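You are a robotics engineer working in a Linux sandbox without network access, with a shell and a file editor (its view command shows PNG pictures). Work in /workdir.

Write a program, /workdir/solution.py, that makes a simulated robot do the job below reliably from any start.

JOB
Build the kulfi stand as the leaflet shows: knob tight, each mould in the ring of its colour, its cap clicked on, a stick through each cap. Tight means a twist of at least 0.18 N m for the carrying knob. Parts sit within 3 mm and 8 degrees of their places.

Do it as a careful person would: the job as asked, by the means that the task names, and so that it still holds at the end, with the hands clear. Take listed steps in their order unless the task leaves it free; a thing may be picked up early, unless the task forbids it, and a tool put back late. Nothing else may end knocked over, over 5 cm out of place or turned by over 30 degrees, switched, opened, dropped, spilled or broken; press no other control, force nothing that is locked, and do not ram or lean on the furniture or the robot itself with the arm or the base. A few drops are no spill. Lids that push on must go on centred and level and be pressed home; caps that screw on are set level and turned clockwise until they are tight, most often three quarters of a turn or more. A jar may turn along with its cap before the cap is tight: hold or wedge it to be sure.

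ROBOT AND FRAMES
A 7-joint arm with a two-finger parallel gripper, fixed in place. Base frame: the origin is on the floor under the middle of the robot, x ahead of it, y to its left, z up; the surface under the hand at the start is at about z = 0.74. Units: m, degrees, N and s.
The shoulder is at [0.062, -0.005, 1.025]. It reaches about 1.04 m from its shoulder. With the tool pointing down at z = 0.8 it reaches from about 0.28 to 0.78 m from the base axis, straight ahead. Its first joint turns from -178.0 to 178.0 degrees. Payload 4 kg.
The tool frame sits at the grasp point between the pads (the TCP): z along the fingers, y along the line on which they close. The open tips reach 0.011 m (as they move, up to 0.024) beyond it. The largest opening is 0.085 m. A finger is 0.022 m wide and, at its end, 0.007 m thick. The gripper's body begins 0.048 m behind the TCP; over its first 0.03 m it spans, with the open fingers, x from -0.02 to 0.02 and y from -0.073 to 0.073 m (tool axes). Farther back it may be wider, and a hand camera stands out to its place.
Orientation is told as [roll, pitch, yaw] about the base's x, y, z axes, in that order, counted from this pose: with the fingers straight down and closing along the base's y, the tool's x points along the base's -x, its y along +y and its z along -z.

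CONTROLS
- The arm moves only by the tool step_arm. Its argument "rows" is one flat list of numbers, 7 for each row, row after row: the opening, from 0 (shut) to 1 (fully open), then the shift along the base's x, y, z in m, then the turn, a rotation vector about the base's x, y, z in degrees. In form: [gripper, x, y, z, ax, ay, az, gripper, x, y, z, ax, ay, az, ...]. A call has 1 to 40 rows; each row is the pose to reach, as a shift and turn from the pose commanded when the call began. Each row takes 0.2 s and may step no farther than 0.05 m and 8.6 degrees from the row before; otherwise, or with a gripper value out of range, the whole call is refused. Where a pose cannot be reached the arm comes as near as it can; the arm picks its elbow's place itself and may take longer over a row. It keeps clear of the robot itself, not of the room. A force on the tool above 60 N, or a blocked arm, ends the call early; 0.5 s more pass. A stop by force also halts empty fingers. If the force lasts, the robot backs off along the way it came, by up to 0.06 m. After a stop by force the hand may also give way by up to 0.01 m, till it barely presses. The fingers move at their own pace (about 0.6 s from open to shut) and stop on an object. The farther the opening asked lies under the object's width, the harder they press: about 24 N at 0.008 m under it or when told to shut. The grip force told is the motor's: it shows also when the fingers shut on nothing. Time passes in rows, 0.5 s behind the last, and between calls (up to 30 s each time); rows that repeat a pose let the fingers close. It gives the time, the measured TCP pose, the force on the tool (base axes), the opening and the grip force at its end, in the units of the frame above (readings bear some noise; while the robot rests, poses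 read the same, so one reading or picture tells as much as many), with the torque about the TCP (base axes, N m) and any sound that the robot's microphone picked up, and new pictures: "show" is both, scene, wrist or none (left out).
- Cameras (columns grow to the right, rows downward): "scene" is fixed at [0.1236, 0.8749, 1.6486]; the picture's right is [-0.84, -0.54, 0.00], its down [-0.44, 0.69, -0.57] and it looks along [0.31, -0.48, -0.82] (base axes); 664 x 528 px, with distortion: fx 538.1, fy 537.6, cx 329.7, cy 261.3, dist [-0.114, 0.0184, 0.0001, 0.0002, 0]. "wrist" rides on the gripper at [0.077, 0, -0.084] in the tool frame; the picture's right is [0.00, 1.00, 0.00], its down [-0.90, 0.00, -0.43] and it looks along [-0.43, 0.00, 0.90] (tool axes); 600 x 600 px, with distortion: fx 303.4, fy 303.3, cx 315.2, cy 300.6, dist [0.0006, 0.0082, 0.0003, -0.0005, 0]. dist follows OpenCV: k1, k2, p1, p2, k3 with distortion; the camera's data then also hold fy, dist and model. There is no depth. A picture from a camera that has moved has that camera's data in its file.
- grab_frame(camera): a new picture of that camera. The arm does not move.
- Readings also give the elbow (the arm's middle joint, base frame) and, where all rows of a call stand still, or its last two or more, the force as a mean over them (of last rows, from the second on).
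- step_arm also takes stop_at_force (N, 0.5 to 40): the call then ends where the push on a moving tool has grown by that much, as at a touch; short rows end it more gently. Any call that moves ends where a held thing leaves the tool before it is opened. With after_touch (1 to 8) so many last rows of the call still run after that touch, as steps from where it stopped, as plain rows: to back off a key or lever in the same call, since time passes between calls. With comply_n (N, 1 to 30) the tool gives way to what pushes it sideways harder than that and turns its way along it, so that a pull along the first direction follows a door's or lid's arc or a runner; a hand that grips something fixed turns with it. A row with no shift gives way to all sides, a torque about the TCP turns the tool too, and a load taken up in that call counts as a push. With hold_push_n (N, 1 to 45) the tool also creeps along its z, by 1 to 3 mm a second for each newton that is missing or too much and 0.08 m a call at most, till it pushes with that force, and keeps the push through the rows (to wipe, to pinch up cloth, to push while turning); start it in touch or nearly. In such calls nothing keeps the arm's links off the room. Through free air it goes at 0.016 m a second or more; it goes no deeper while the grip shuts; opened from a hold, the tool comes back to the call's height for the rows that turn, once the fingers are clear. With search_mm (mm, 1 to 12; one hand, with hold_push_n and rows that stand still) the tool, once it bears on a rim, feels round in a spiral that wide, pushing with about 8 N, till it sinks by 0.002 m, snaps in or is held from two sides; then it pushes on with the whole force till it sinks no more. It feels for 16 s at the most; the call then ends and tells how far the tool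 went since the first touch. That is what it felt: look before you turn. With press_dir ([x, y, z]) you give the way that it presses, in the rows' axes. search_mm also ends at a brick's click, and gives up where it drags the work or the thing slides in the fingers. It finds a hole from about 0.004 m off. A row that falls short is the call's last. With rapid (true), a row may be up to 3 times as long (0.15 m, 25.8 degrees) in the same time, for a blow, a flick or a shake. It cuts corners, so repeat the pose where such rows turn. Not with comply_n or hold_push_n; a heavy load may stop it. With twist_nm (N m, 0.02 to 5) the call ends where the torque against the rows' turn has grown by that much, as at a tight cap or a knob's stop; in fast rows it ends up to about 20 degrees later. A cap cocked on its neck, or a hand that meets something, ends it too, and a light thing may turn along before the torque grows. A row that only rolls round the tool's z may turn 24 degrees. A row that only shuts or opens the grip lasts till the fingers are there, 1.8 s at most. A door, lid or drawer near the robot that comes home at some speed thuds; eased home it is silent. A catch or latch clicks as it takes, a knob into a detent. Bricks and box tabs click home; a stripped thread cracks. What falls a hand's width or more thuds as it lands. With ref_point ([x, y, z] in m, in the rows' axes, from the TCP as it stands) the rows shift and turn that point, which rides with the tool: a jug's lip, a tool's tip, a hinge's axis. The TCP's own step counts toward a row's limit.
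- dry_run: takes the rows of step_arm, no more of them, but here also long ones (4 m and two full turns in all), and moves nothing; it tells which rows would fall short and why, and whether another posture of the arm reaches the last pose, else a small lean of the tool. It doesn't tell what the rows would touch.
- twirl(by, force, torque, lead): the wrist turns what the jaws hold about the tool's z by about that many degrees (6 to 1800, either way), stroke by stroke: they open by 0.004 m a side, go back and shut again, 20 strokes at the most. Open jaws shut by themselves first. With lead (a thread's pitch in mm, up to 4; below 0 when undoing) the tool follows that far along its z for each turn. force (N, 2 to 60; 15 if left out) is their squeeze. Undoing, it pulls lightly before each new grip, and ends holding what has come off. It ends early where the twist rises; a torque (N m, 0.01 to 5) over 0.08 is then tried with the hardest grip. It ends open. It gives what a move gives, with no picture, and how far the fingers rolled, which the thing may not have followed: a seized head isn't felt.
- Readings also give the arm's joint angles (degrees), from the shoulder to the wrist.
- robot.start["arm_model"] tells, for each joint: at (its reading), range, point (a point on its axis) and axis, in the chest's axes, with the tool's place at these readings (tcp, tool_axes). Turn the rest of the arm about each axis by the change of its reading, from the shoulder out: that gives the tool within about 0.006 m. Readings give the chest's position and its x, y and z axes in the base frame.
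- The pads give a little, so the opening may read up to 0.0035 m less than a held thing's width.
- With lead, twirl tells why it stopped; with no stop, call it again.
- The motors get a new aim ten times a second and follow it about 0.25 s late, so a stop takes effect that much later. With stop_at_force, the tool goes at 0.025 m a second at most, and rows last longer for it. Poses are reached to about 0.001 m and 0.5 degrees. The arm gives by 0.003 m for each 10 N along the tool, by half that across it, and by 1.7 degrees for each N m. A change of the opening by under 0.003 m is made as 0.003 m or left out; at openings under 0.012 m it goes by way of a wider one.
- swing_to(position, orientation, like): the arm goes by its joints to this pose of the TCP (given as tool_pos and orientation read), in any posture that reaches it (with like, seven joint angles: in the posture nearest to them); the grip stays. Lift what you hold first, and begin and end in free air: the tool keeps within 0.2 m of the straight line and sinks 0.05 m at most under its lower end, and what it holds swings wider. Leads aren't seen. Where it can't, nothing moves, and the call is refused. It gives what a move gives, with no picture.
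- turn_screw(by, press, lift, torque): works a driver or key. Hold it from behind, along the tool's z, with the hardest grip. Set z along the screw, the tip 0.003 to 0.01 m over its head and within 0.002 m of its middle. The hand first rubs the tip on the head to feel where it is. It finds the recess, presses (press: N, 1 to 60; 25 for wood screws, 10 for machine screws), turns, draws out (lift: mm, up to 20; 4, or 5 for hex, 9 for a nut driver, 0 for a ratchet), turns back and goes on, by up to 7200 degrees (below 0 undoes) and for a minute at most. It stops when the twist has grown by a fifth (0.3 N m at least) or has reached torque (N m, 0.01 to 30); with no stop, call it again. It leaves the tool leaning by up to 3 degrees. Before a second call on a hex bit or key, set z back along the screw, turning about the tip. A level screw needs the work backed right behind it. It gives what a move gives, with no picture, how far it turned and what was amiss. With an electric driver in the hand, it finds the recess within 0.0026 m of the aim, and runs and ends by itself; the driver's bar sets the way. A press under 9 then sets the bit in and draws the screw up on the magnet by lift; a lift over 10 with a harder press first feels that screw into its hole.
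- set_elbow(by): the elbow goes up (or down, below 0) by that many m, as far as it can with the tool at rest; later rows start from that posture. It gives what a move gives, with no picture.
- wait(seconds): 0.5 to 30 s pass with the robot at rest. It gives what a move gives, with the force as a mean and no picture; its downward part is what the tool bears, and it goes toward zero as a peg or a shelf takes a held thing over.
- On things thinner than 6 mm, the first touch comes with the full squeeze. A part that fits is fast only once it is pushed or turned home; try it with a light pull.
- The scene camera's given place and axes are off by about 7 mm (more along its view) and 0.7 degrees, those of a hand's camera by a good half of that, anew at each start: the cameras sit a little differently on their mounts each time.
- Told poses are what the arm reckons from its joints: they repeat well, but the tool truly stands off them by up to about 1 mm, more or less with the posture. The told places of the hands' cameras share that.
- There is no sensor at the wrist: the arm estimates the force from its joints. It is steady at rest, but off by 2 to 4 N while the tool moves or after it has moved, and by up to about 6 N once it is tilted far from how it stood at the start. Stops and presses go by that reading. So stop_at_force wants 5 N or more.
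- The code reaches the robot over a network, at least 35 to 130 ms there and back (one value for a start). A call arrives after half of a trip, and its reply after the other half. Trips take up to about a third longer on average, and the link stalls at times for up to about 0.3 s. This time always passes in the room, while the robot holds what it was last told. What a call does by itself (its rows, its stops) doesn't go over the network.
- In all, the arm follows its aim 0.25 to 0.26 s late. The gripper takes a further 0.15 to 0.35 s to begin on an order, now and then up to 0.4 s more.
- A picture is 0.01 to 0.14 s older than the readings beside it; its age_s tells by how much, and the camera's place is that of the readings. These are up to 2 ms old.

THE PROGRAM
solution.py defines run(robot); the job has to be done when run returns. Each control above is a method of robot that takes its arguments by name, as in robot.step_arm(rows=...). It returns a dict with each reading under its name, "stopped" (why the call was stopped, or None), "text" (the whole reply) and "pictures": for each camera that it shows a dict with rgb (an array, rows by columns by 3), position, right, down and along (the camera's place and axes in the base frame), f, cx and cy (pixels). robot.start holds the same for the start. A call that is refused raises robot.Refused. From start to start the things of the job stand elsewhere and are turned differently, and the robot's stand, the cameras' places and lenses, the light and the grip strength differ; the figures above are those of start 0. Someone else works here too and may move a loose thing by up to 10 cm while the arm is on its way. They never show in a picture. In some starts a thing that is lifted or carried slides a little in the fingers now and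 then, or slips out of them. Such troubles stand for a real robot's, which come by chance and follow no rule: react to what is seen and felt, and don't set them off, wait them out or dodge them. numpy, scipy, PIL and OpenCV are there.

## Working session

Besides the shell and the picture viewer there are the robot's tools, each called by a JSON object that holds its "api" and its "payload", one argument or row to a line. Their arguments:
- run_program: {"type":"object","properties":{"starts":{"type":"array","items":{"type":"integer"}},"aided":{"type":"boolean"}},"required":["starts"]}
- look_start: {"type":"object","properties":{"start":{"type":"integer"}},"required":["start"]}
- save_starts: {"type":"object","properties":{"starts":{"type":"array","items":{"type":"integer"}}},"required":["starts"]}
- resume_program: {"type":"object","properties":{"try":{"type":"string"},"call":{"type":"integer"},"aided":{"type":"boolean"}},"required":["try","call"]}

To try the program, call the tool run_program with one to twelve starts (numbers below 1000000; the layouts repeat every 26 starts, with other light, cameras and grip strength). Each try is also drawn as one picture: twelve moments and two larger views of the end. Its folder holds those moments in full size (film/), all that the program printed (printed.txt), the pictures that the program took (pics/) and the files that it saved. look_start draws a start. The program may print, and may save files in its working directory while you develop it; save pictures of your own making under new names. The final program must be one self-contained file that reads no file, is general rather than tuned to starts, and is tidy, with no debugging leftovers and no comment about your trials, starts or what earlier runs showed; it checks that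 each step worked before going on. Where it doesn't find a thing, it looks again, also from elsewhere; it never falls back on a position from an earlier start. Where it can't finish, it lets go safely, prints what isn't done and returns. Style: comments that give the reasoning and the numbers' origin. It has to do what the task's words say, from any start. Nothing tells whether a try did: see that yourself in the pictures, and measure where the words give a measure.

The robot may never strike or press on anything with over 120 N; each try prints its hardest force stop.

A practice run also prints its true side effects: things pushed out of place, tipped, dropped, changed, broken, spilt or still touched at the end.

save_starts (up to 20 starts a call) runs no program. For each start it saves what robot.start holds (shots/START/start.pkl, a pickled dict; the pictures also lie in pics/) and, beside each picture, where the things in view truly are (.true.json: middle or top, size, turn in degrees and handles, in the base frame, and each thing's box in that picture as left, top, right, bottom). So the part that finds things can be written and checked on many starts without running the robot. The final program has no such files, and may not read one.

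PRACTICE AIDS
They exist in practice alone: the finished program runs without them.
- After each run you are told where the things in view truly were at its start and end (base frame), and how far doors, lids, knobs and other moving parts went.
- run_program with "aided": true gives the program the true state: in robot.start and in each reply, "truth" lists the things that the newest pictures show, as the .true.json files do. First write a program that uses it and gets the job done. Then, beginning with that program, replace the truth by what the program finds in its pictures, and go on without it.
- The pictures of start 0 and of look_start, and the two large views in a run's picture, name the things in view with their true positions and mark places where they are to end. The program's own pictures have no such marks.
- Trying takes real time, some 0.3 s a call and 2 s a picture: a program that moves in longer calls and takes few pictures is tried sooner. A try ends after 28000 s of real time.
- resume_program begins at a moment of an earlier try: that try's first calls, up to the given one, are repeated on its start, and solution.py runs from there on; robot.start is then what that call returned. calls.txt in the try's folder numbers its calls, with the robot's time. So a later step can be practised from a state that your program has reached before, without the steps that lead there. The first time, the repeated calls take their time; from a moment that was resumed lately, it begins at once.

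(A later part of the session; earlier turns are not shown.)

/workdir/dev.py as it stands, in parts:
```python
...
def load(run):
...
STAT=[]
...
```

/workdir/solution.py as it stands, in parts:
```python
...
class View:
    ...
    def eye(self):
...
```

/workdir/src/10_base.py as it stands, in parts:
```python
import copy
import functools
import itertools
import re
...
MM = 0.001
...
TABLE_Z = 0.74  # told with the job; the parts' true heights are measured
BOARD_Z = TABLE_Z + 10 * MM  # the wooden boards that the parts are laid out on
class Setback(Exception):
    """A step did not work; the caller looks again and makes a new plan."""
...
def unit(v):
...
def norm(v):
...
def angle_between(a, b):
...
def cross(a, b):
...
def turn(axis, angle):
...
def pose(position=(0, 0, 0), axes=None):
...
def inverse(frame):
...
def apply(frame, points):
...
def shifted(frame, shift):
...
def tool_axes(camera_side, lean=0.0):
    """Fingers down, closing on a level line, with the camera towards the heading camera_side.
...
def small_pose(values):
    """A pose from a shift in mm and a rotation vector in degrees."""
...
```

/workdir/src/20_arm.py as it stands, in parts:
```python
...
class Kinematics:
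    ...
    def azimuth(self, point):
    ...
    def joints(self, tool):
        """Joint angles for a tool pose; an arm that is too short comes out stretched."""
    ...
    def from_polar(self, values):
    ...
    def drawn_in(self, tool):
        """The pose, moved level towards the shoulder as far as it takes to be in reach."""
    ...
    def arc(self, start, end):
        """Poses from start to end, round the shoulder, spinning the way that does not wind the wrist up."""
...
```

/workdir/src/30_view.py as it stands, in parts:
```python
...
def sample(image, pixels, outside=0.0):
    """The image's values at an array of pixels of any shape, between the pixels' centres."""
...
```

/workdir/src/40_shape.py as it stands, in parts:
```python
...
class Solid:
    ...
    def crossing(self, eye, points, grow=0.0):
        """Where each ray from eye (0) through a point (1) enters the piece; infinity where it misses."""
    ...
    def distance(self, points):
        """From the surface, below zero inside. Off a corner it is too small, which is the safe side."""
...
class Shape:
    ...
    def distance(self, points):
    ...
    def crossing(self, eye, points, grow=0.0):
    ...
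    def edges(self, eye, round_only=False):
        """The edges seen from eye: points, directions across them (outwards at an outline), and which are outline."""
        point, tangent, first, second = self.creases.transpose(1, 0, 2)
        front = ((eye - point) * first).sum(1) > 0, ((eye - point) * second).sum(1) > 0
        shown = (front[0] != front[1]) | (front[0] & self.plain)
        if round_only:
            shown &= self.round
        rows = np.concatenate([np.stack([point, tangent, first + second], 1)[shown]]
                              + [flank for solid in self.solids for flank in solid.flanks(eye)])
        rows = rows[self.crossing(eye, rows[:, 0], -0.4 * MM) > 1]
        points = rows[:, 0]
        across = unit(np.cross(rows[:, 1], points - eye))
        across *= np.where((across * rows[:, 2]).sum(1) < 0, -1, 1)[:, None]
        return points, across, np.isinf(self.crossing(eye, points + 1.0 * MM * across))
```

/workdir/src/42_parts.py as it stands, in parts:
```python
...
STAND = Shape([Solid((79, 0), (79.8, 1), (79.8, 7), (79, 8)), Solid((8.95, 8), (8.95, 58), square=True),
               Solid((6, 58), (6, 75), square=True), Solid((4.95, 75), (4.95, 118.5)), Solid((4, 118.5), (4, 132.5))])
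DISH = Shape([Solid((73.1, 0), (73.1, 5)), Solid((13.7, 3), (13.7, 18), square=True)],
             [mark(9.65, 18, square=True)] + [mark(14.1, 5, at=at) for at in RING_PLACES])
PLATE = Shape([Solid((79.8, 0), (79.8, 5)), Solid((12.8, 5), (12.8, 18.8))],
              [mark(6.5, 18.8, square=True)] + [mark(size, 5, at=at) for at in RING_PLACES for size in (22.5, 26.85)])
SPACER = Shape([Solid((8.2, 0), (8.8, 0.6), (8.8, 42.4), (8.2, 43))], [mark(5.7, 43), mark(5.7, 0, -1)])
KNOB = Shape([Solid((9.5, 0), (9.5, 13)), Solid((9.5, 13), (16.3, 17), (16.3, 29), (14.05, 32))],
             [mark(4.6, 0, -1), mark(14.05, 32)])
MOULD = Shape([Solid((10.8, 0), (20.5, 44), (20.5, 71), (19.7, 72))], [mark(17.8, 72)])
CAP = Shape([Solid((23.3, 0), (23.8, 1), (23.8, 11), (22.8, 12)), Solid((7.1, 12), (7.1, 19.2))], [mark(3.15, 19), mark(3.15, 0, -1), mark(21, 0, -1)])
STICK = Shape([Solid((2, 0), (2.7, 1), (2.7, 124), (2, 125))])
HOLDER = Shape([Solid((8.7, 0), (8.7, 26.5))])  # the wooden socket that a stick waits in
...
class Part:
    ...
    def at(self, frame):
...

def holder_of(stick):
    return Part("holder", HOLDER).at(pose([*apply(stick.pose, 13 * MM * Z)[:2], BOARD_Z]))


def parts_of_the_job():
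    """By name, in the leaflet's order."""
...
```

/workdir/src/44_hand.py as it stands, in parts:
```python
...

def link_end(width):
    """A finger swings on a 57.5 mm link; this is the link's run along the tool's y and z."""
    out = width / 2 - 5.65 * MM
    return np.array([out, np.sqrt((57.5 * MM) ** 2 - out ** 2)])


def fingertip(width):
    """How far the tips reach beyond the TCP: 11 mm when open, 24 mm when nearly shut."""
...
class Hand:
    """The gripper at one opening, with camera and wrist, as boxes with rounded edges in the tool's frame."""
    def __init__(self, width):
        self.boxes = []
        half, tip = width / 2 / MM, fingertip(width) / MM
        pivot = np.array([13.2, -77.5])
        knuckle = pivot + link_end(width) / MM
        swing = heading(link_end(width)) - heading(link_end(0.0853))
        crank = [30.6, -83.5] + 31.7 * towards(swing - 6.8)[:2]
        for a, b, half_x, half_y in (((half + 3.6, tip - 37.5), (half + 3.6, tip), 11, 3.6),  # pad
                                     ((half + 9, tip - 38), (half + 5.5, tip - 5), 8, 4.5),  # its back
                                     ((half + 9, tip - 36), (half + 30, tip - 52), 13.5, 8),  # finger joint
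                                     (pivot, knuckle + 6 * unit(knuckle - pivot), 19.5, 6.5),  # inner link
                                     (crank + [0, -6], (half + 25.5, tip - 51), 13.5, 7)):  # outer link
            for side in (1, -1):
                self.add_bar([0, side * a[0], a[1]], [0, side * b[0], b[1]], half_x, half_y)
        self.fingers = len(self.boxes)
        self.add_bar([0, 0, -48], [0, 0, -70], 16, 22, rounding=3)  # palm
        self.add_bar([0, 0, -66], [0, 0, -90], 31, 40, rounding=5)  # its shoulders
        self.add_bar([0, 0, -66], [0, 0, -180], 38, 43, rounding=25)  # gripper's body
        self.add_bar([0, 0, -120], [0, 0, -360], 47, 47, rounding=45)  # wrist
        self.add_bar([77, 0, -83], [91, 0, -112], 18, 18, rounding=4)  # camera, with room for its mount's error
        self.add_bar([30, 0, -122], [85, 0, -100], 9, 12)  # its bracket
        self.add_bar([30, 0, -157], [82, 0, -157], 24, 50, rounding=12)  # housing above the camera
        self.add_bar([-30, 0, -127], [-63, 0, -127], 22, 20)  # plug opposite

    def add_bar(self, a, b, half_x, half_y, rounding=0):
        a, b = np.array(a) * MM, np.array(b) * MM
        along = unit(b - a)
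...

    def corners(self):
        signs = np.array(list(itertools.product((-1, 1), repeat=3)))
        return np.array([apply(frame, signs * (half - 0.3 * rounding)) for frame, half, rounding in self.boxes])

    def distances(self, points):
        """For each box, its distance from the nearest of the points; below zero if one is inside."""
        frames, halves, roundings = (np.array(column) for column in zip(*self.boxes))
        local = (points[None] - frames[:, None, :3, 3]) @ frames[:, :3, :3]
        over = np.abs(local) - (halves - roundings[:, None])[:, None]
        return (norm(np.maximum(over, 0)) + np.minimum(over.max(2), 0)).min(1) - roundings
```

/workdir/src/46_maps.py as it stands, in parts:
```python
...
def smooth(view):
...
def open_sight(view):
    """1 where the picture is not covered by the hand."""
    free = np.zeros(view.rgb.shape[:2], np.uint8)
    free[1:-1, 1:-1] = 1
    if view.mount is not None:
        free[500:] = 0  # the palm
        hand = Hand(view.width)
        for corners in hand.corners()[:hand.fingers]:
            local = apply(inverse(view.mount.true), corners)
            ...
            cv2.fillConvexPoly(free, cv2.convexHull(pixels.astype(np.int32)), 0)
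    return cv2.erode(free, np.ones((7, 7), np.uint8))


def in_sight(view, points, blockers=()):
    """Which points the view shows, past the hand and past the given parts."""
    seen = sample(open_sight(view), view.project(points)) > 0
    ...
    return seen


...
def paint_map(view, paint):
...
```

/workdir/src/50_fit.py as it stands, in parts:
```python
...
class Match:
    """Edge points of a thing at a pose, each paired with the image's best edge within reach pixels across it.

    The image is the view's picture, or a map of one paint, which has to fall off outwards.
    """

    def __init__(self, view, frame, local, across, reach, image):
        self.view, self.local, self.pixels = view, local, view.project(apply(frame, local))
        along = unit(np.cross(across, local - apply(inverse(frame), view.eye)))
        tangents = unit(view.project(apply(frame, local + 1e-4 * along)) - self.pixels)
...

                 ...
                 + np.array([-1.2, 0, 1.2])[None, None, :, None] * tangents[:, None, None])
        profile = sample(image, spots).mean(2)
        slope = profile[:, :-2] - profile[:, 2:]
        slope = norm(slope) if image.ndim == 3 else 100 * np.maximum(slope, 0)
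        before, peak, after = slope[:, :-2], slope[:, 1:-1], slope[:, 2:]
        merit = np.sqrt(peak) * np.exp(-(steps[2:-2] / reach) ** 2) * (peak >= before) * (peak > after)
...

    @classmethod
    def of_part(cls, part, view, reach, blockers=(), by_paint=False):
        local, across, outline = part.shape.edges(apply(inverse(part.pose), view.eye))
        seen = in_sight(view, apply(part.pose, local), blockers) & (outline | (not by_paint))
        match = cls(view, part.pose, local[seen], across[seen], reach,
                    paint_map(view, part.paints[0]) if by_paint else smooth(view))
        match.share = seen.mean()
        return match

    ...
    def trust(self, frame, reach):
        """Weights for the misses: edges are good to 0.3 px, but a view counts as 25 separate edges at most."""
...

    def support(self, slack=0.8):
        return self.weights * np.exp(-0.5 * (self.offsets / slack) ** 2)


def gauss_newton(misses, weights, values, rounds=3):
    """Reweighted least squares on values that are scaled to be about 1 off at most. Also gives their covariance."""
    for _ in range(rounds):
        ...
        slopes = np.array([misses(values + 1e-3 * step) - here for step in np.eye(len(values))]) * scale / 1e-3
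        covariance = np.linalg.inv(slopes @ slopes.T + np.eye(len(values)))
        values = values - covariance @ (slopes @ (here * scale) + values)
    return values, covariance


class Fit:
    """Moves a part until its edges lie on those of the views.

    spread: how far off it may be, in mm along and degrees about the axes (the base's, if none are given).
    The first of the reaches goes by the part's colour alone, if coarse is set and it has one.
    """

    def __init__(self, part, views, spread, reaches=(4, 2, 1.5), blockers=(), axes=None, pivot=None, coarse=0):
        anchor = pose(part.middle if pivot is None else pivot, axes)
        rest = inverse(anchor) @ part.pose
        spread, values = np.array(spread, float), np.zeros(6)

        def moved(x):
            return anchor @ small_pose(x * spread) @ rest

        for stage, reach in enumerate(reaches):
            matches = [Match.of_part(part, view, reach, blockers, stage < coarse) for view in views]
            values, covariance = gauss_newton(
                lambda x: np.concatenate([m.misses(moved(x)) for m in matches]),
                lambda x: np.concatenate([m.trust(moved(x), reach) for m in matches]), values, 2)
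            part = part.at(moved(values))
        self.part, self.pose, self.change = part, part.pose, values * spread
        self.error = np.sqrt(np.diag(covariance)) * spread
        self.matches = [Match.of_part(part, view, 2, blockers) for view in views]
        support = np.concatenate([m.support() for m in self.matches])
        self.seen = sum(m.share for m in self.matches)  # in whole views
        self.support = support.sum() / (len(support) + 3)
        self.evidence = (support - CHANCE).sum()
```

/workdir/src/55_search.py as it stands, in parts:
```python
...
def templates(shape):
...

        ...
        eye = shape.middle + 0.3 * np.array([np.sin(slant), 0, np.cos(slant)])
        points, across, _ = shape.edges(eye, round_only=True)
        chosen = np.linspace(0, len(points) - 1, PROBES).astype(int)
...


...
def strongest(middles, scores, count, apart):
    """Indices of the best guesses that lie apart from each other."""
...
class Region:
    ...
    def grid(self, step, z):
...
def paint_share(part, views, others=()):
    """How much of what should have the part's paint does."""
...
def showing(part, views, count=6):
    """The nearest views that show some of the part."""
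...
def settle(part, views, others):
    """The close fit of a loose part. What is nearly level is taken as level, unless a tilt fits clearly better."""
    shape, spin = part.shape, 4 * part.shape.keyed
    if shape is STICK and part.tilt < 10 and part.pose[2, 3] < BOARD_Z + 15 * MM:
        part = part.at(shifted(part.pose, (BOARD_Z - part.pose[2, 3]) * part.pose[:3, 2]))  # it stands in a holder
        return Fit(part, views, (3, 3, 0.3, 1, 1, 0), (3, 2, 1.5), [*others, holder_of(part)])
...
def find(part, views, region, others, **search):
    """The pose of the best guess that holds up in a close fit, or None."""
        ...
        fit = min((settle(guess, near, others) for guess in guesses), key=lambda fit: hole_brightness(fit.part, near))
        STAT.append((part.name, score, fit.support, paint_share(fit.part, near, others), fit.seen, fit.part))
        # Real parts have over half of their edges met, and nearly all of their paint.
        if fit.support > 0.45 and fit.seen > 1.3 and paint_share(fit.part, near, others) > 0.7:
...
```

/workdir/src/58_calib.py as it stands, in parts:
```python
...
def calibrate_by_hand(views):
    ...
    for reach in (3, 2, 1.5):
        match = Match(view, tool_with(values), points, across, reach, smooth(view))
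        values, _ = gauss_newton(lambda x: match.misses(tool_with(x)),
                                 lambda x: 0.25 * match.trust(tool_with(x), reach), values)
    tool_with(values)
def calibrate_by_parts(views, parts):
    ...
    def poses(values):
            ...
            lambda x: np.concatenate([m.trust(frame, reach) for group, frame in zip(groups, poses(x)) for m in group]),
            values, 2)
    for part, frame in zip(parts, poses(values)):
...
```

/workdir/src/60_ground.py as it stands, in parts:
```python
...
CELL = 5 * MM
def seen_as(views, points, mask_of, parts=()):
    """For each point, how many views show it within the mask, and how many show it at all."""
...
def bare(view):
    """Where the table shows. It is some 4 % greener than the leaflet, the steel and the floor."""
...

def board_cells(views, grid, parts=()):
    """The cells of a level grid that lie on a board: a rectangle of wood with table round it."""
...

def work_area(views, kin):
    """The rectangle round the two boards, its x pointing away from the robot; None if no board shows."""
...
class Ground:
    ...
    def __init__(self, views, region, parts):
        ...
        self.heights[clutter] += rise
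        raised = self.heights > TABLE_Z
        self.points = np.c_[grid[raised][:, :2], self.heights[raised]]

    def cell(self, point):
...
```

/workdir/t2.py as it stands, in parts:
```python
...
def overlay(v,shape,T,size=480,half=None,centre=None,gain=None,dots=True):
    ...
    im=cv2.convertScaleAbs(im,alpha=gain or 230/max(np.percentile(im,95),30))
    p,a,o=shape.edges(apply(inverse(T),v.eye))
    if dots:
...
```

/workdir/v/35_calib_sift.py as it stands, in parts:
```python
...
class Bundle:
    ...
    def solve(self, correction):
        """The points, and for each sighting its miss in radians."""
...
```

View /workdir/v/a.png

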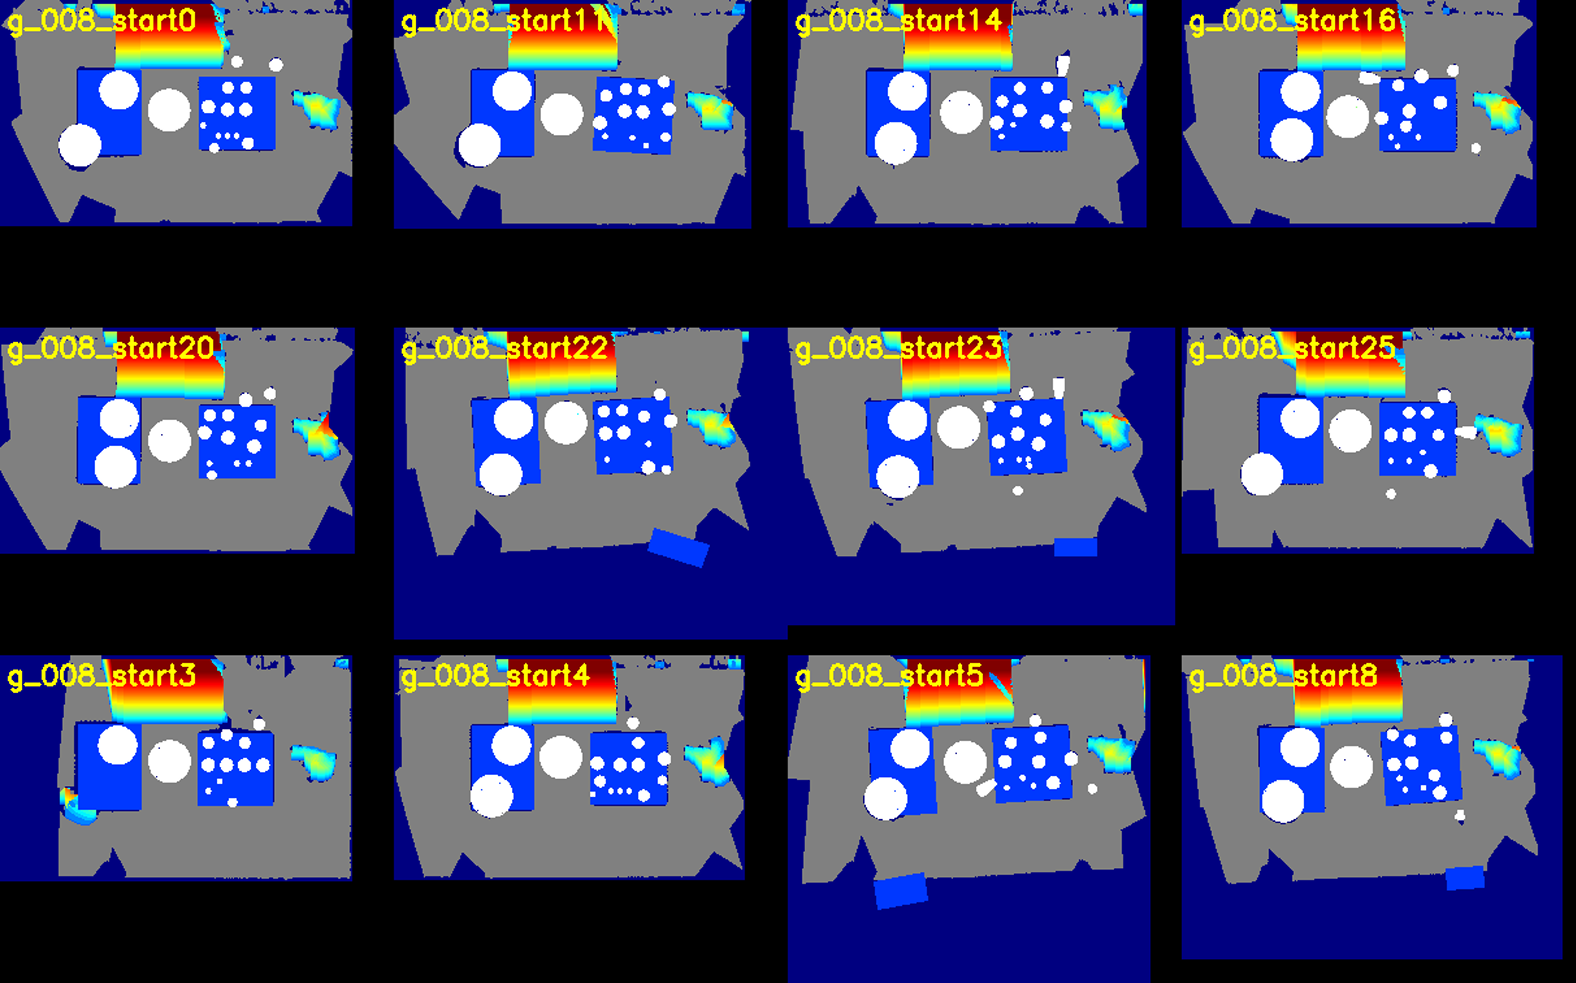

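```bash
cd /workdir && python3 - <<'E'
s=open('src/60_ground.py').read()
a=s.index('def board_cells'); b=s.index('def work_area')
s=s[:a]+'''def patches(mask, least):
    """The cells, as (column, row), of each patch in the mask that is larger than least square metres."""
    labels, count = ndimage.label(ndimage.binary_opening(mask, np.ones((5, 5))))
    found = [np.argwhere(labels.T == label + 1).astype(np.int32) for label in range(count)]
    return [patch for patch in found if len(patch) * CELL ** 2 > least]


def board_cells(views, grid, parts=()):
    """The cells of a level grid that lie on a board: a rectangle of wood within the table's outline."""
    def mostly(mask_of, share):
        hits, counts = seen_as(views, grid.reshape(-1, 3), mask_of, parts)
        return (hits > share * counts).reshape(grid.shape[:2])

    table, boards = patches(mostly(bare, 0.3), 0.05), np.zeros(grid.shape[:2], np.uint8)
    for patch in patches(ndimage.binary_closing(mostly(wooden, 0.45), iterations=2), 0.005) if table else ():
        if cv2.pointPolygonTest(cv2.convexHull(np.vstack(table)), patch.mean(0), True) * CELL > 0.03:
            cv2.fillConvexPoly(boards, np.round(cv2.boxPoints(cv2.minAreaRect(patch))).astype(np.int32), 1)
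    return boards > 0


'''+s[b:]
s=s.replace('''        raised = self.heights > TABLE_Z
        self.points = np.c_[grid[raised][:, :2], self.heights[raised]]
''','''        grid[..., 2] = self.heights
        self.grid, self.boards, self.clutter = grid, grid[boards], grid[clutter]
''')
open('src/60_ground.py','w').write(s)

s=open('src/44_hand.py').read()
a=s.index('    def corners(self)')
s=s[:a]+'''    def distances(self, points):
        """For each box, its distance from the nearest of the points: below zero if one is inside, FAR at most."""
        result = np.full(len(self.boxes), FAR)
        points = points[within(points, self.corners.reshape(-1, 3), FAR)]
        for index, (frame, half, rounding) in enumerate(self.boxes if len(points) else ()):
            near = points[within(points, self.corners[index], FAR + 0.3 * rounding)]
            if len(near):
                over = np.abs((near - frame[:3, 3]) @ frame[:3, :3]) - (half - rounding)
                result[index] = (norm(np.maximum(over, 0)) + np.minimum(over.max(1), 0)).min() - rounding
        return np.minimum(result, FAR)


def within(points, corners, margin):
    return ((points > corners.min(0) - margin) & (points < corners.max(0) + margin)).all(1)


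@functools.lru_cache(64)
def hand_at(width):
    return Hand(width)
'''
s=s.replace('''  # plug opposite
''','''  # plug opposite
        signs = np.array(list(itertools.product((-1, 1), repeat=3)))
        self.corners = np.array([apply(frame, signs * (half - 0.3 * rounding)) for frame, half, rounding in self.boxes])
''').replace("half_x, half_y)\n        self.fingers","half_x, half_y, rounding=3)\n        self.fingers")
s=s.replace("def link_end","FAR = 20 * MM  # room that is ample\n\n\ndef link_end",1)
open('src/44_hand.py','w').write(s)
s=open('src/46_maps.py').read().replace("Hand(view.width)","hand_at(view.width)").replace("hand.corners()","hand.corners").replace("np.ones((7, 7), np.uint8))","np.ones((11, 11), np.uint8))")
open('src/46_maps.py','w').write(s)

s=open('src/50_fit.py').read()
a=s.index('class Fit:')
s=s[:a]+'''class Fit:
    """Moves a part, with any riders that are fixed to it, until the edges lie on those of the views.

    spread: how far off it may be, in mm along and degrees about the axes (the base's, if none are given).
    """

    def __init__(self, part, views, spread, reaches, blockers=(), axes=None, pivot=None, riders=()):
        anchor = pose(part.middle if pivot is None else pivot, axes)
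        spread, values = np.array(spread, float), np.zeros(7)
        group = [part, *riders]

        def motion(x):
            return anchor @ small_pose(x[:6] * spread) @ inverse(anchor)

        def match(reach):
            moved = [one.at(motion(values) @ one.pose) for one in group]
            return [(one, Match.of_part(now, view, reach, [*blockers, *(other for other in moved if other is not now)]))
                    for one, now in zip(group, moved) for view in views]

        def misses(x):  # the last value lets all outlines grow a little, as blur and bloom make them
            move = motion(x)
            return np.concatenate([found.misses(move @ one.pose) + 0.2 * x[6] for one, found in pairs])

        for reach in reaches:
            pairs = match(reach)
            values = gauss_newton(
                misses, lambda x: np.concatenate([found.trust(motion(x) @ one.pose, reach) for one, found in pairs]),
                values)
        self.motion, self.change = motion(values), values[:6] * spread
        self.pose = self.motion @ part.pose
        self.part = part.at(self.pose)
        pairs = match(2)
        support = np.concatenate([found.support() for _, found in pairs])
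        self.seen = sum(found.share for _, found in pairs)  # in whole views of one part
        self.support = support.sum() / (len(support) + 3)
'''
s=s.replace("def gauss_newton(misses, weights, values, rounds=3):","def gauss_newton(misses, weights, values, rounds=2):").replace(" Also gives their covariance.","")
s=s.replace('''        covariance = np.linalg.inv(slopes @ slopes.T + np.eye(len(values)))
        values = values - covariance @ (slopes @ (here * scale) + values)
    return values, covariance''','''        values = values - np.linalg.solve(slopes @ slopes.T + np.eye(len(values)), slopes @ (here * scale) + values)
    return values''')
s=s.replace('''each paired with the image's best edge within reach pixels across it.

    The image is the view's picture, or a map of one paint, which has to fall off outwards.
    """''','''each paired with the picture's best edge within reach pixels across it."""''').replace("across, reach, image):","across, reach):")
s=s.replace('''        profile = sample(image, spots).mean(2)
        slope = profile[:, :-2] - profile[:, 2:]
        slope = norm(slope) if image.ndim == 3 else 100 * np.maximum(slope, 0)
''','''        profile = sample(smooth(view), spots).mean(2)
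        slope = norm(profile[:, :-2] - profile[:, 2:])
''').replace("blockers=(), by_paint=False):","blockers=()):").replace('''        local, across, outline = part''','''        local, across = part''').replace(" & (outline | (not by_paint))","").replace('''reach,
                    paint_map(view, part.paints[0]) if by_paint else smooth(view))''',"reach)")
s=s.replace('''    def support(self, slack=0.8):
        return self.weights * np.exp(-0.5 * (self.offsets / slack) ** 2)''','''    def support(self, slack=0.8):
        """How well each edge is met. From close by, the shapes' own errors of some 0.3 mm add to the slack."""
        return self.weights * np.exp(-0.5 * self.offsets ** 2 / (slack ** 2 + (0.3 * MM * self.scale) ** 2))''')
s=s.replace('''        along = unit(np.cross(across, local''','''        self.scale = view.focal[0] / norm(frame[:3, 3] - view.eye)
        along = unit(np.cross(across, local''')
open('src/50_fit.py','w').write(s)
s=open('src/58_calib.py').read().replace("values, _ = gauss_newton","values = gauss_newton").replace("reach, smooth(view))","reach)").replace("values, 2)","values)").replace("                                 lambda x: 0.25","                              lambda x: 0.25")
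open('src/58_calib.py','w').write(s)
s=open('src/40_shape.py').read().replace("return points, across, np.isinf(self.crossing(eye, points + 1.0 * MM * across))","return points, across").replace("points, directions across them (outwards at an outline), and which are outline.","points, and directions across them (outwards at an outline).")
open('src/40_shape.py','w').write(s)
s=open('src/55_search.py').read().replace("points, across, _ = shape","points, across = shape")
s=s.replace("        STAT.append((part.name, score, fit.support, paint_share(fit.part, near, others), fit.seen, fit.part))\n","        log('find', part.name, score, fit.support, paint_share(fit.part, near, others), fit.seen, fit.part)\n")
open('src/55_search.py','w').write(s)
s=open('t2.py').read().replace("p,a,o=shape.edges(apply(inverse(T),v.eye))","p,a=shape.edges(apply(inverse(T),v.eye)); o=np.ones(len(p))")
open('t2.py','w').write(s)
E
cat > src/65_scene.py <<'E'
# ---------------------------------------------------------------- what is known of the scene

class Scene:
    """Where the parts were last seen. A part's pose is None while it is held or has to be looked for."""

    def __init__(self):
        self.parts = parts_of_the_job()
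        self.stand = self.parts["stand"]
        self.built = [self.stand]  # the parts that are in their places
        self.holders = []
        self.area = self.ground = None

    def others(self, *without):
        names = [part.name for part in without]
        return [part for part in [*self.parts.values(), *self.holders] if part.pose is not None and part.name not in names]

    def move_built(self, motion):
        for part in self.built:
            part.pose = motion @ part.pose

    def locate(self, wanted, views, region, fallen=False):
        """Looks for parts in the views, the plainest first, since what is found rules out places for the rest.

        With fallen, they may also lie on the stand, and sticks and spacer on their sides.
        """
        for part in sorted(wanted, key=lambda part: [part.shape is shape for shape in (SPACER, STICK, STAND)]):
            if fallen and part is not self.stand:
                search = {"highest": TABLE_Z + STAND.height}
            else:
                search = {"axes": [Z] if part.shape in (STICK, SPACER) else None}
            others = [other for other in self.others(part) if not (part.shape is STICK and other.shape is HOLDER)]
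            part.pose = find(part, views, region, others, **search)
            if part.pose is not None and stands_in_holder(part):
                self.holders = [holder_of(part)] + [holder for holder in self.holders
                                                    if norm(holder.middle - holder_of(part).middle) > 15 * MM]

    def doubtful(self, view, held=()):
        """The loose parts that the view should show well, but does not show where they were."""
        gone = []
        for part in self.others(*self.built, *self.holders):
            if norm(part.middle - view.eye) < 0.36 and showing(part, [view]):
                others = [*self.others(part), *held]
                match = Match.of_part(part, view, 3, others)
                if match.share > 0.6 and part.shape is not STICK:
                    support, paint = match.support(2).mean(), paint_share(part, [view], others)
                    if support < 0.2 or (support < 0.45 and paint < 0.6):
                        log('doubt', part.name, support, paint)
                        gone.append(part)
        return gone


class Room:
    """How much room the hand, and what it holds, has among the things of the scene."""

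    def __init__(self, scene, without=(), touched=None):
        things = [apply(part.pose, part.shape.surface) for part in scene.others(*without)]
        self.things, self.floor = np.vstack([np.zeros((0, 3)), *things]), np.zeros((0, 3))
        if scene.ground is not None:
            self.things, self.floor = np.vstack([self.things, scene.ground.clutter]), scene.ground.boards
        if touched is not None:  # the pads may come as near to the part they grip as to the floor
            self.floor = np.vstack([self.floor, apply(touched.pose, touched.shape.surface)])

    def of_hand(self, tool, width):
        hand, back = hand_at(width), inverse(tool)
        corners = apply(tool, hand.corners)

        def distances(points):
            return hand.distances(apply(back, points[within(points, corners.reshape(-1, 3), FAR)]))

        over_floor = np.minimum(distances(self.floor), corners[..., 2].min(1) - TABLE_Z)
        if over_floor[:2].min() < 0.2 * MM or over_floor[2:].min() < 2 * MM:
            return -MM
        return distances(self.things).min()

    def of_part(self, shape, frame):
        points = apply(frame, shape.surface)
        near = np.vstack([cloud[within(cloud, points, FAR)] for cloud in (self.things, self.floor)])
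        return min(shape.distance(apply(inverse(frame), near)).min(initial=FAR), points[:, 2].min() - TABLE_Z)
E
python3 - <<'E'
s=open('/workdir/src/55_search.py').read()
s=s.replace("    if shape is STICK and part.tilt < 10 and part.pose[2, 3] < BOARD_Z + 15 * MM:","    if stands_in_holder(part):").replace("  # it stands in a holder","").replace("    shape, spin = part.shape, 4 * part.shape.keyed","    spin = 4 * part.shape.keyed")
open('/workdir/src/55_search.py','w').write(s)
s=open('/workdir/src/42_parts.py').read()
s=s.replace("def holder_of",'''def stands_in_holder(part):
    return part.shape is STICK and part.tilt < 10 and part.pose[2, 3] < BOARD_Z + 15 * MM


def holder_of''')
open('/workdir/src/42_parts.py','w').write(s)
E
cat > src/70_plan.py <<'E'
# ---------------------------------------------------------------- choosing grasps and ways

# Where the pads may bear, in mm: from and to what height, how far to the side of the axis, the width there,
# and the height that they have to stay above to clear the part itself and its neighbours in the stand.
Zone = collections.namedtuple("Zone", "low high side width limit")
ZONES = {DISH: [Zone(5, 18, 12, 27.4, 6.2)], PLATE: [Zone(5, 18.8, 3, 25.6, 6.3)], SPACER: [Zone(1, 42, 3, 17.6, 14)],
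         KNOB: [Zone(17, 29, 3, 33, -40)], MOULD: [Zone(44, 71, 3, 41, 55.5)],
         CAP: [Zone(1, 11, 3, 47.6, -40), Zone(12, 19, 3, 14.2, 12.8)], STICK: [Zone(85, 124, 2, 5.4, 96)]}
LEAST_ROOM = 2.5 * MM

# tool is the tool's pose in the part's frame; start and goal are the part's poses.
Grasp = collections.namedtuple("Grasp", "tool width slant cost")
Move = collections.namedtuple("Move", "cost grasp opening start goal")


@functools.cache
def pad_places(zone, slant):
    """For a tool slanted against the part's axis: places of the TCP in the part's xz plane, the length of the
    pads' bearing (mm) at each, and the pad's points from the TCP."""
    across, back = (values.ravel() for values in np.meshgrid(np.arange(-10.5, 11), np.arange(0.0, 37)))
    inside = np.hypot(np.maximum(np.abs(across) - 7.5, 0), np.maximum(3 - back, 0)) <= 3.2  # rounded corners
    across, back, tip = across[inside], back[inside], fingertip(zone.width * MM) / MM
    axes = tool_axes(0, slant)
    pad = np.c_[across, 0 * across, tip - back] @ axes.T
    worth = (1 - 0.4 * (across / 11) ** 2) * np.exp(-((back - 10) / 25) ** 2)  # best a little behind the tip
    places = np.array([(side, 0, height) for side in np.arange(-12, 13)
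                       for height in np.arange(zone.low - 12, zone.high + 12, 0.5)]) - tip * axes[:, 2]
    places = places[places[:, 2] + pad[:, 2].min() >= zone.limit]
    side, height = (places[:, None, axis] + pad[:, axis] for axis in (0, 2))
    bearing = np.clip(np.minimum(height - zone.low, zone.high - height), 0, 1) * np.maximum(1 - np.abs(side) / zone.side, 0)
    return places * MM, bearing @ worth / zone.side, pad * MM


def grasps(part, floor):
    """Ways to hold the part where it lies. The pads close across its axis, on a line that is about level."""
    spins = range(0, 360, 90 if part.shape is DISH else 15)
    for zone, spin, slant in itertools.product(ZONES[part.shape], spins, np.arange(-172.5, 181, 7.5)):
        frame = part.pose @ pose(axes=turn(Z, spin))
        up = frame[2, :3]
        if abs(up[1]) > (0.45 if abs(up[2]) > 0.7 else 0.2) or up @ tool_axes(0, slant)[:, 2] > -0.45:
            continue
        places, bearing, pad = pad_places(zone, slant)
        lowest = frame[2, 3] + places @ up + (pad @ up).min() - abs(up[1]) * (zone.width / 2 + 10) * MM
        # As deep as the floor allows, and less deep, for where something low is in the way.
        depths = {np.argmax(bearing * (lowest > floor + lift * MM)) for lift in (1.3, 4, 11.3, 30)}
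        for index in (index for index in depths if bearing[index] > 3):
            tool = pose(axes=turn(Z, spin)) @ pose(places[index], tool_axes(0, slant))
            yield Grasp(tool, zone.width * MM, slant, 8 / bearing[index] + abs(slant) / 45 + 2 * abs(up[1]))


def upright_frame(part):
    """A round part's pose with its y axis level; if both its ends are alike, the upper one counts as its top."""
    if part.shape.keyed:
        return part.pose
    axis = part.pose[:3, 2] * (-1 if part.shape in (STICK, SPACER) and part.tilt > 100 else 1)
    side = unit(cross(Z, axis)) if abs(axis[2]) < 0.999 else unit(cross(axis, X))
    return pose(part.middle - part.shape.height / 2 * axis, np.array([cross(side, axis), side, axis]).T)


class Planner:
    def __init__(self, scene, kin):
        self.scene, self.kin = scene, kin

    def strain(self, tool, rise):
        """What it costs the arm to work at a pose and that far straight above it; infinite if it cannot."""
        margin = min(self.kin.margin(tool), self.kin.margin(shifted(tool, rise * Z)))
        if margin < 0:
            return np.inf
        return max(12 - margin, 0) / 25 + (self.kin.joints(tool)[6] / 190) ** 2 + angle_between(tool[:3, 2], -Z) / 150

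    @staticmethod
    def crowding(room, tool, widths, rise):
        """What it costs that things are near the hand there, and on its way straight down."""
        least = min(room.of_hand(tool, width) for width in widths)
        for height in np.arange(15 * MM, rise, 15 * MM):
            if least >= LEAST_ROOM:
                least = min(least, room.of_hand(shifted(tool, height * Z), max(widths)))
        return np.inf if least < LEAST_ROOM else 6 * MM / least - 6 * MM / FAR

    def moves(self, part, goals, rise, steepest=180):
        """Ways to take the part to one of the goals, which are (pose, cost), coming down by rise. Cheapest first.

        Room is costly to work out, so that is only done for a move once it heads the queue.
        """
        starts = [upright_frame(part)]
        if part.shape in (STICK, SPACER) and 60 < part.tilt < 120:
            starts.append(starts[0] @ pose(part.shape.height * Z, turn(Y, 180)))
        floor = max(apply(part.pose, part.shape.surface)[:, 2].min(), TABLE_Z - MM)
        at_start, at_goal = Room(self.scene, [part], part), Room(self.scene, [part])
        known = {}

        def once(work, tool, *more):
            key = (work, (np.round(tool, 4) + 0.0).tobytes(), *more)
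            if key not in known:
                known[key] = work(tool, *more)
            return known[key]

        def picking(tool, width):
            return min((self.crowding(at_start, tool, (width, width + 2 * play), 60 * MM) + extra, width + 2 * play)
                       for play, extra in ((7 * MM, 0), (3 * MM, 0.4)))

        def placing(tool, width):
            return self.crowding(at_goal, tool, (width, width + LET_GO), rise)

        queue = []
        for start in starts:
            for grasp in (grasp for grasp in grasps(part.at(start), floor) if abs(grasp.slant) <= steepest):
                cost = grasp.cost + self.strain(start @ grasp.tool, 45 * MM)
                for goal, extra in goals if np.isfinite(cost) else ():
                    if goal[2, :3] @ grasp.tool[:3, 2] < -0.45:
                        total = cost + extra + once(self.strain, goal @ grasp.tool, rise)
                        queue.append((total, len(queue), Move(total, grasp, None, start, goal)))
        heapq.heapify(queue)
        while queue and np.isfinite(queue[0][0]):
            cost, order, move = heapq.heappop(queue)
            if move.opening is not None:
                yield move
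                continue
            crowding, opening = once(picking, move.start @ move.grasp.tool, move.grasp.width)
            if np.isfinite(crowding):
                cost += crowding + once(placing, move.goal @ move.grasp.tool, move.grasp.width)
                heapq.heappush(queue, (cost, order, move._replace(cost=cost, opening=opening)))

    def rests(self, part):
        """Poses on free table to put the part down in for a new grip: upright, or lying if it is upside down."""
        ground, shape = self.scene.ground, part.shape
        free = ground.bare.copy()
        for other in self.scene.others(part):
            free[ground.cell(apply(other.pose, other.shape.surface))] = False
        space = (ndimage.distance_transform_edt(np.pad(free, 1))[1:-1, 1:-1] * CELL - shape.bound).ravel()
        spots = ground.grid.reshape(-1, 3)
        merit = (np.minimum(space, 0.10) - 0.4 * np.abs(norm(spots[:, :2] - self.kin.shoulder[:2]) - 0.52)
                 - 0.06 * norm(spots - part.middle) - (space < 20 * MM))
        # A mould lies on its taper, 77.6 degrees from upright.
        axes = turn(Y, 0 if part.tilt < 115 else 77.6 if shape is MOULD else 90)
        offset = np.r_[-(axes @ shape.middle)[:2], -(shape.surface @ axes[2]).min()]
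        return [(pose(spots[index], turn(Z, spin)) @ pose(offset, axes), 10 * (merit.max() - merit[index]))
                for index in strongest(spots, merit, 4, 0.1) for spin in range(0, 360, 15)]

    def next_move(self, part, seats, rise, regrips=2):
        """The move to the part's seat or, if there is no good one, to a rest from which there is."""
        steepest = 25 if part.shape is KNOB else 180  # the knob has to be turned in the grip that sets it on
        direct = next(self.moves(part, seats, rise, steepest), None)
        if (direct is None or direct.cost > 6) and regrips and part.shape is not STICK:
            for move in itertools.islice(self.moves(part, self.rests(part), 30 * MM), 0, 60, 6):
                onward = self.next_move(part.at(move.goal), seats, rise, regrips - 1)
                if onward is not None and (direct is None or max(move.cost, onward.cost) < direct.cost - 1):
                    return move
        return direct

    def route(self, start, end, room_at):
        """Up, round and down again, no higher than it takes to pass everything with room to spare."""
        def column(tool, height):
            rises = np.linspace(0, height - tool[2, 3], int((height - tool[2, 3]) / 0.02) + 2)[1:]
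            return [tool] + [self.kin.drawn_in(shifted(tool, rise * Z)) for rise in rises]

        def passes(poses, need):
            return all(self.kin.margin(tool) > least_margin and room_at(tool) >= need for tool in poses)

        least_margin = min(-6, self.kin.margin(start) - 3, self.kin.margin(end) - 3)
        tight = [min(room_at(tool) - MM, LEAST_ROOM) for tool in (start, end)]
        for need, detour in ((18 * MM, False), (18 * MM, True), (8 * MM, False)):
            for height in np.arange(max(start[2, 3], end[2, 3]), max(start[2, 3], end[2, 3], 1.05) + 0.05, 0.015):
                up, down = column(start, height), column(end, height)
                stops = [up[-1], down[-1]]
                if detour:  # in front of the boards, fingers down
                    stops[1:1] = [self.kin.from_polar([self.kin.azimuth(tool[:3, 3]), 0.45, height, 0, 0, 0, 0])
                                  for tool in stops]
                across = [tool for a, b in zip(stops, stops[1:]) for tool in self.kin.arc(a, b)]
                if passes(across[::3], need) and passes(across, need) and passes(up[1:], tight[0]) \
                        and passes(down[1:], tight[1]):
                    return up[1:] + up[-1:] + across + down[::-1]  # a pose twice at the corners, which the lag would cut
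        raise Setback("no free way")
E
sed -i 's/^import copy$/import collections\nimport copy/; s/^import itertools$/import heapq\nimport itertools/' src/10_base.py
sed -i 's/^LEAST_ROOM = 2.5 \* MM$/LEAST_ROOM = 2.5 * MM\nLET_GO = 8 * MM  # how much wider than a part the fingers open to leave it/' src/70_plan.py
python3 - <<'E'
import pickle
d=pickle.load(open('/workdir/shots/0/start.pkl','rb')); print([k for k in d]); print(d['text'][:600])
E
head -30 runs/008_start0/calls.txt | cut -c1-200 | tail -5; ls runs/008_start0/pics | head -5
```

```text
['stopped', 'text', 'time', 'tool_pos', 'orientation', 'force', 'ft_torque', 'width', 'gripper_force', 'joint angles', 'elbow', 'chest position', 'chest axes', 'pictures', 'arm_model']
time: 0.0
tool_pos: [0.4787, 0.2576, 1.0683]
orientation: [0.0, 0.0, 0.0]
force: [0.0, 0.0, 0.0]
ft_torque: [0.0, 0.0, 0.0]
width: 0.0853
gripper_force: 0.1
joint angles: [18.0, 26.9, -22.9, 69.4, 10.2, 85.5, 140.5]
elbow: [0.2409, 0.053, 1.401]
chest position: [-0.0001, -0.0, 1.0249]
chest axes: [[1.0, 0.0004, 0.0], [-0.0004, 1.0, 0.0], [0.0, 0.0, 1.0]]
24 63.3 s step_arm
25 64.1 s step_arm
26 69.2 s step_arm
27 70.2 s step_arm
28 71.0 s step_arm
000_scene.json
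000_scene.png
000_wrist.json
000_wrist.png
004_wrist.json
```

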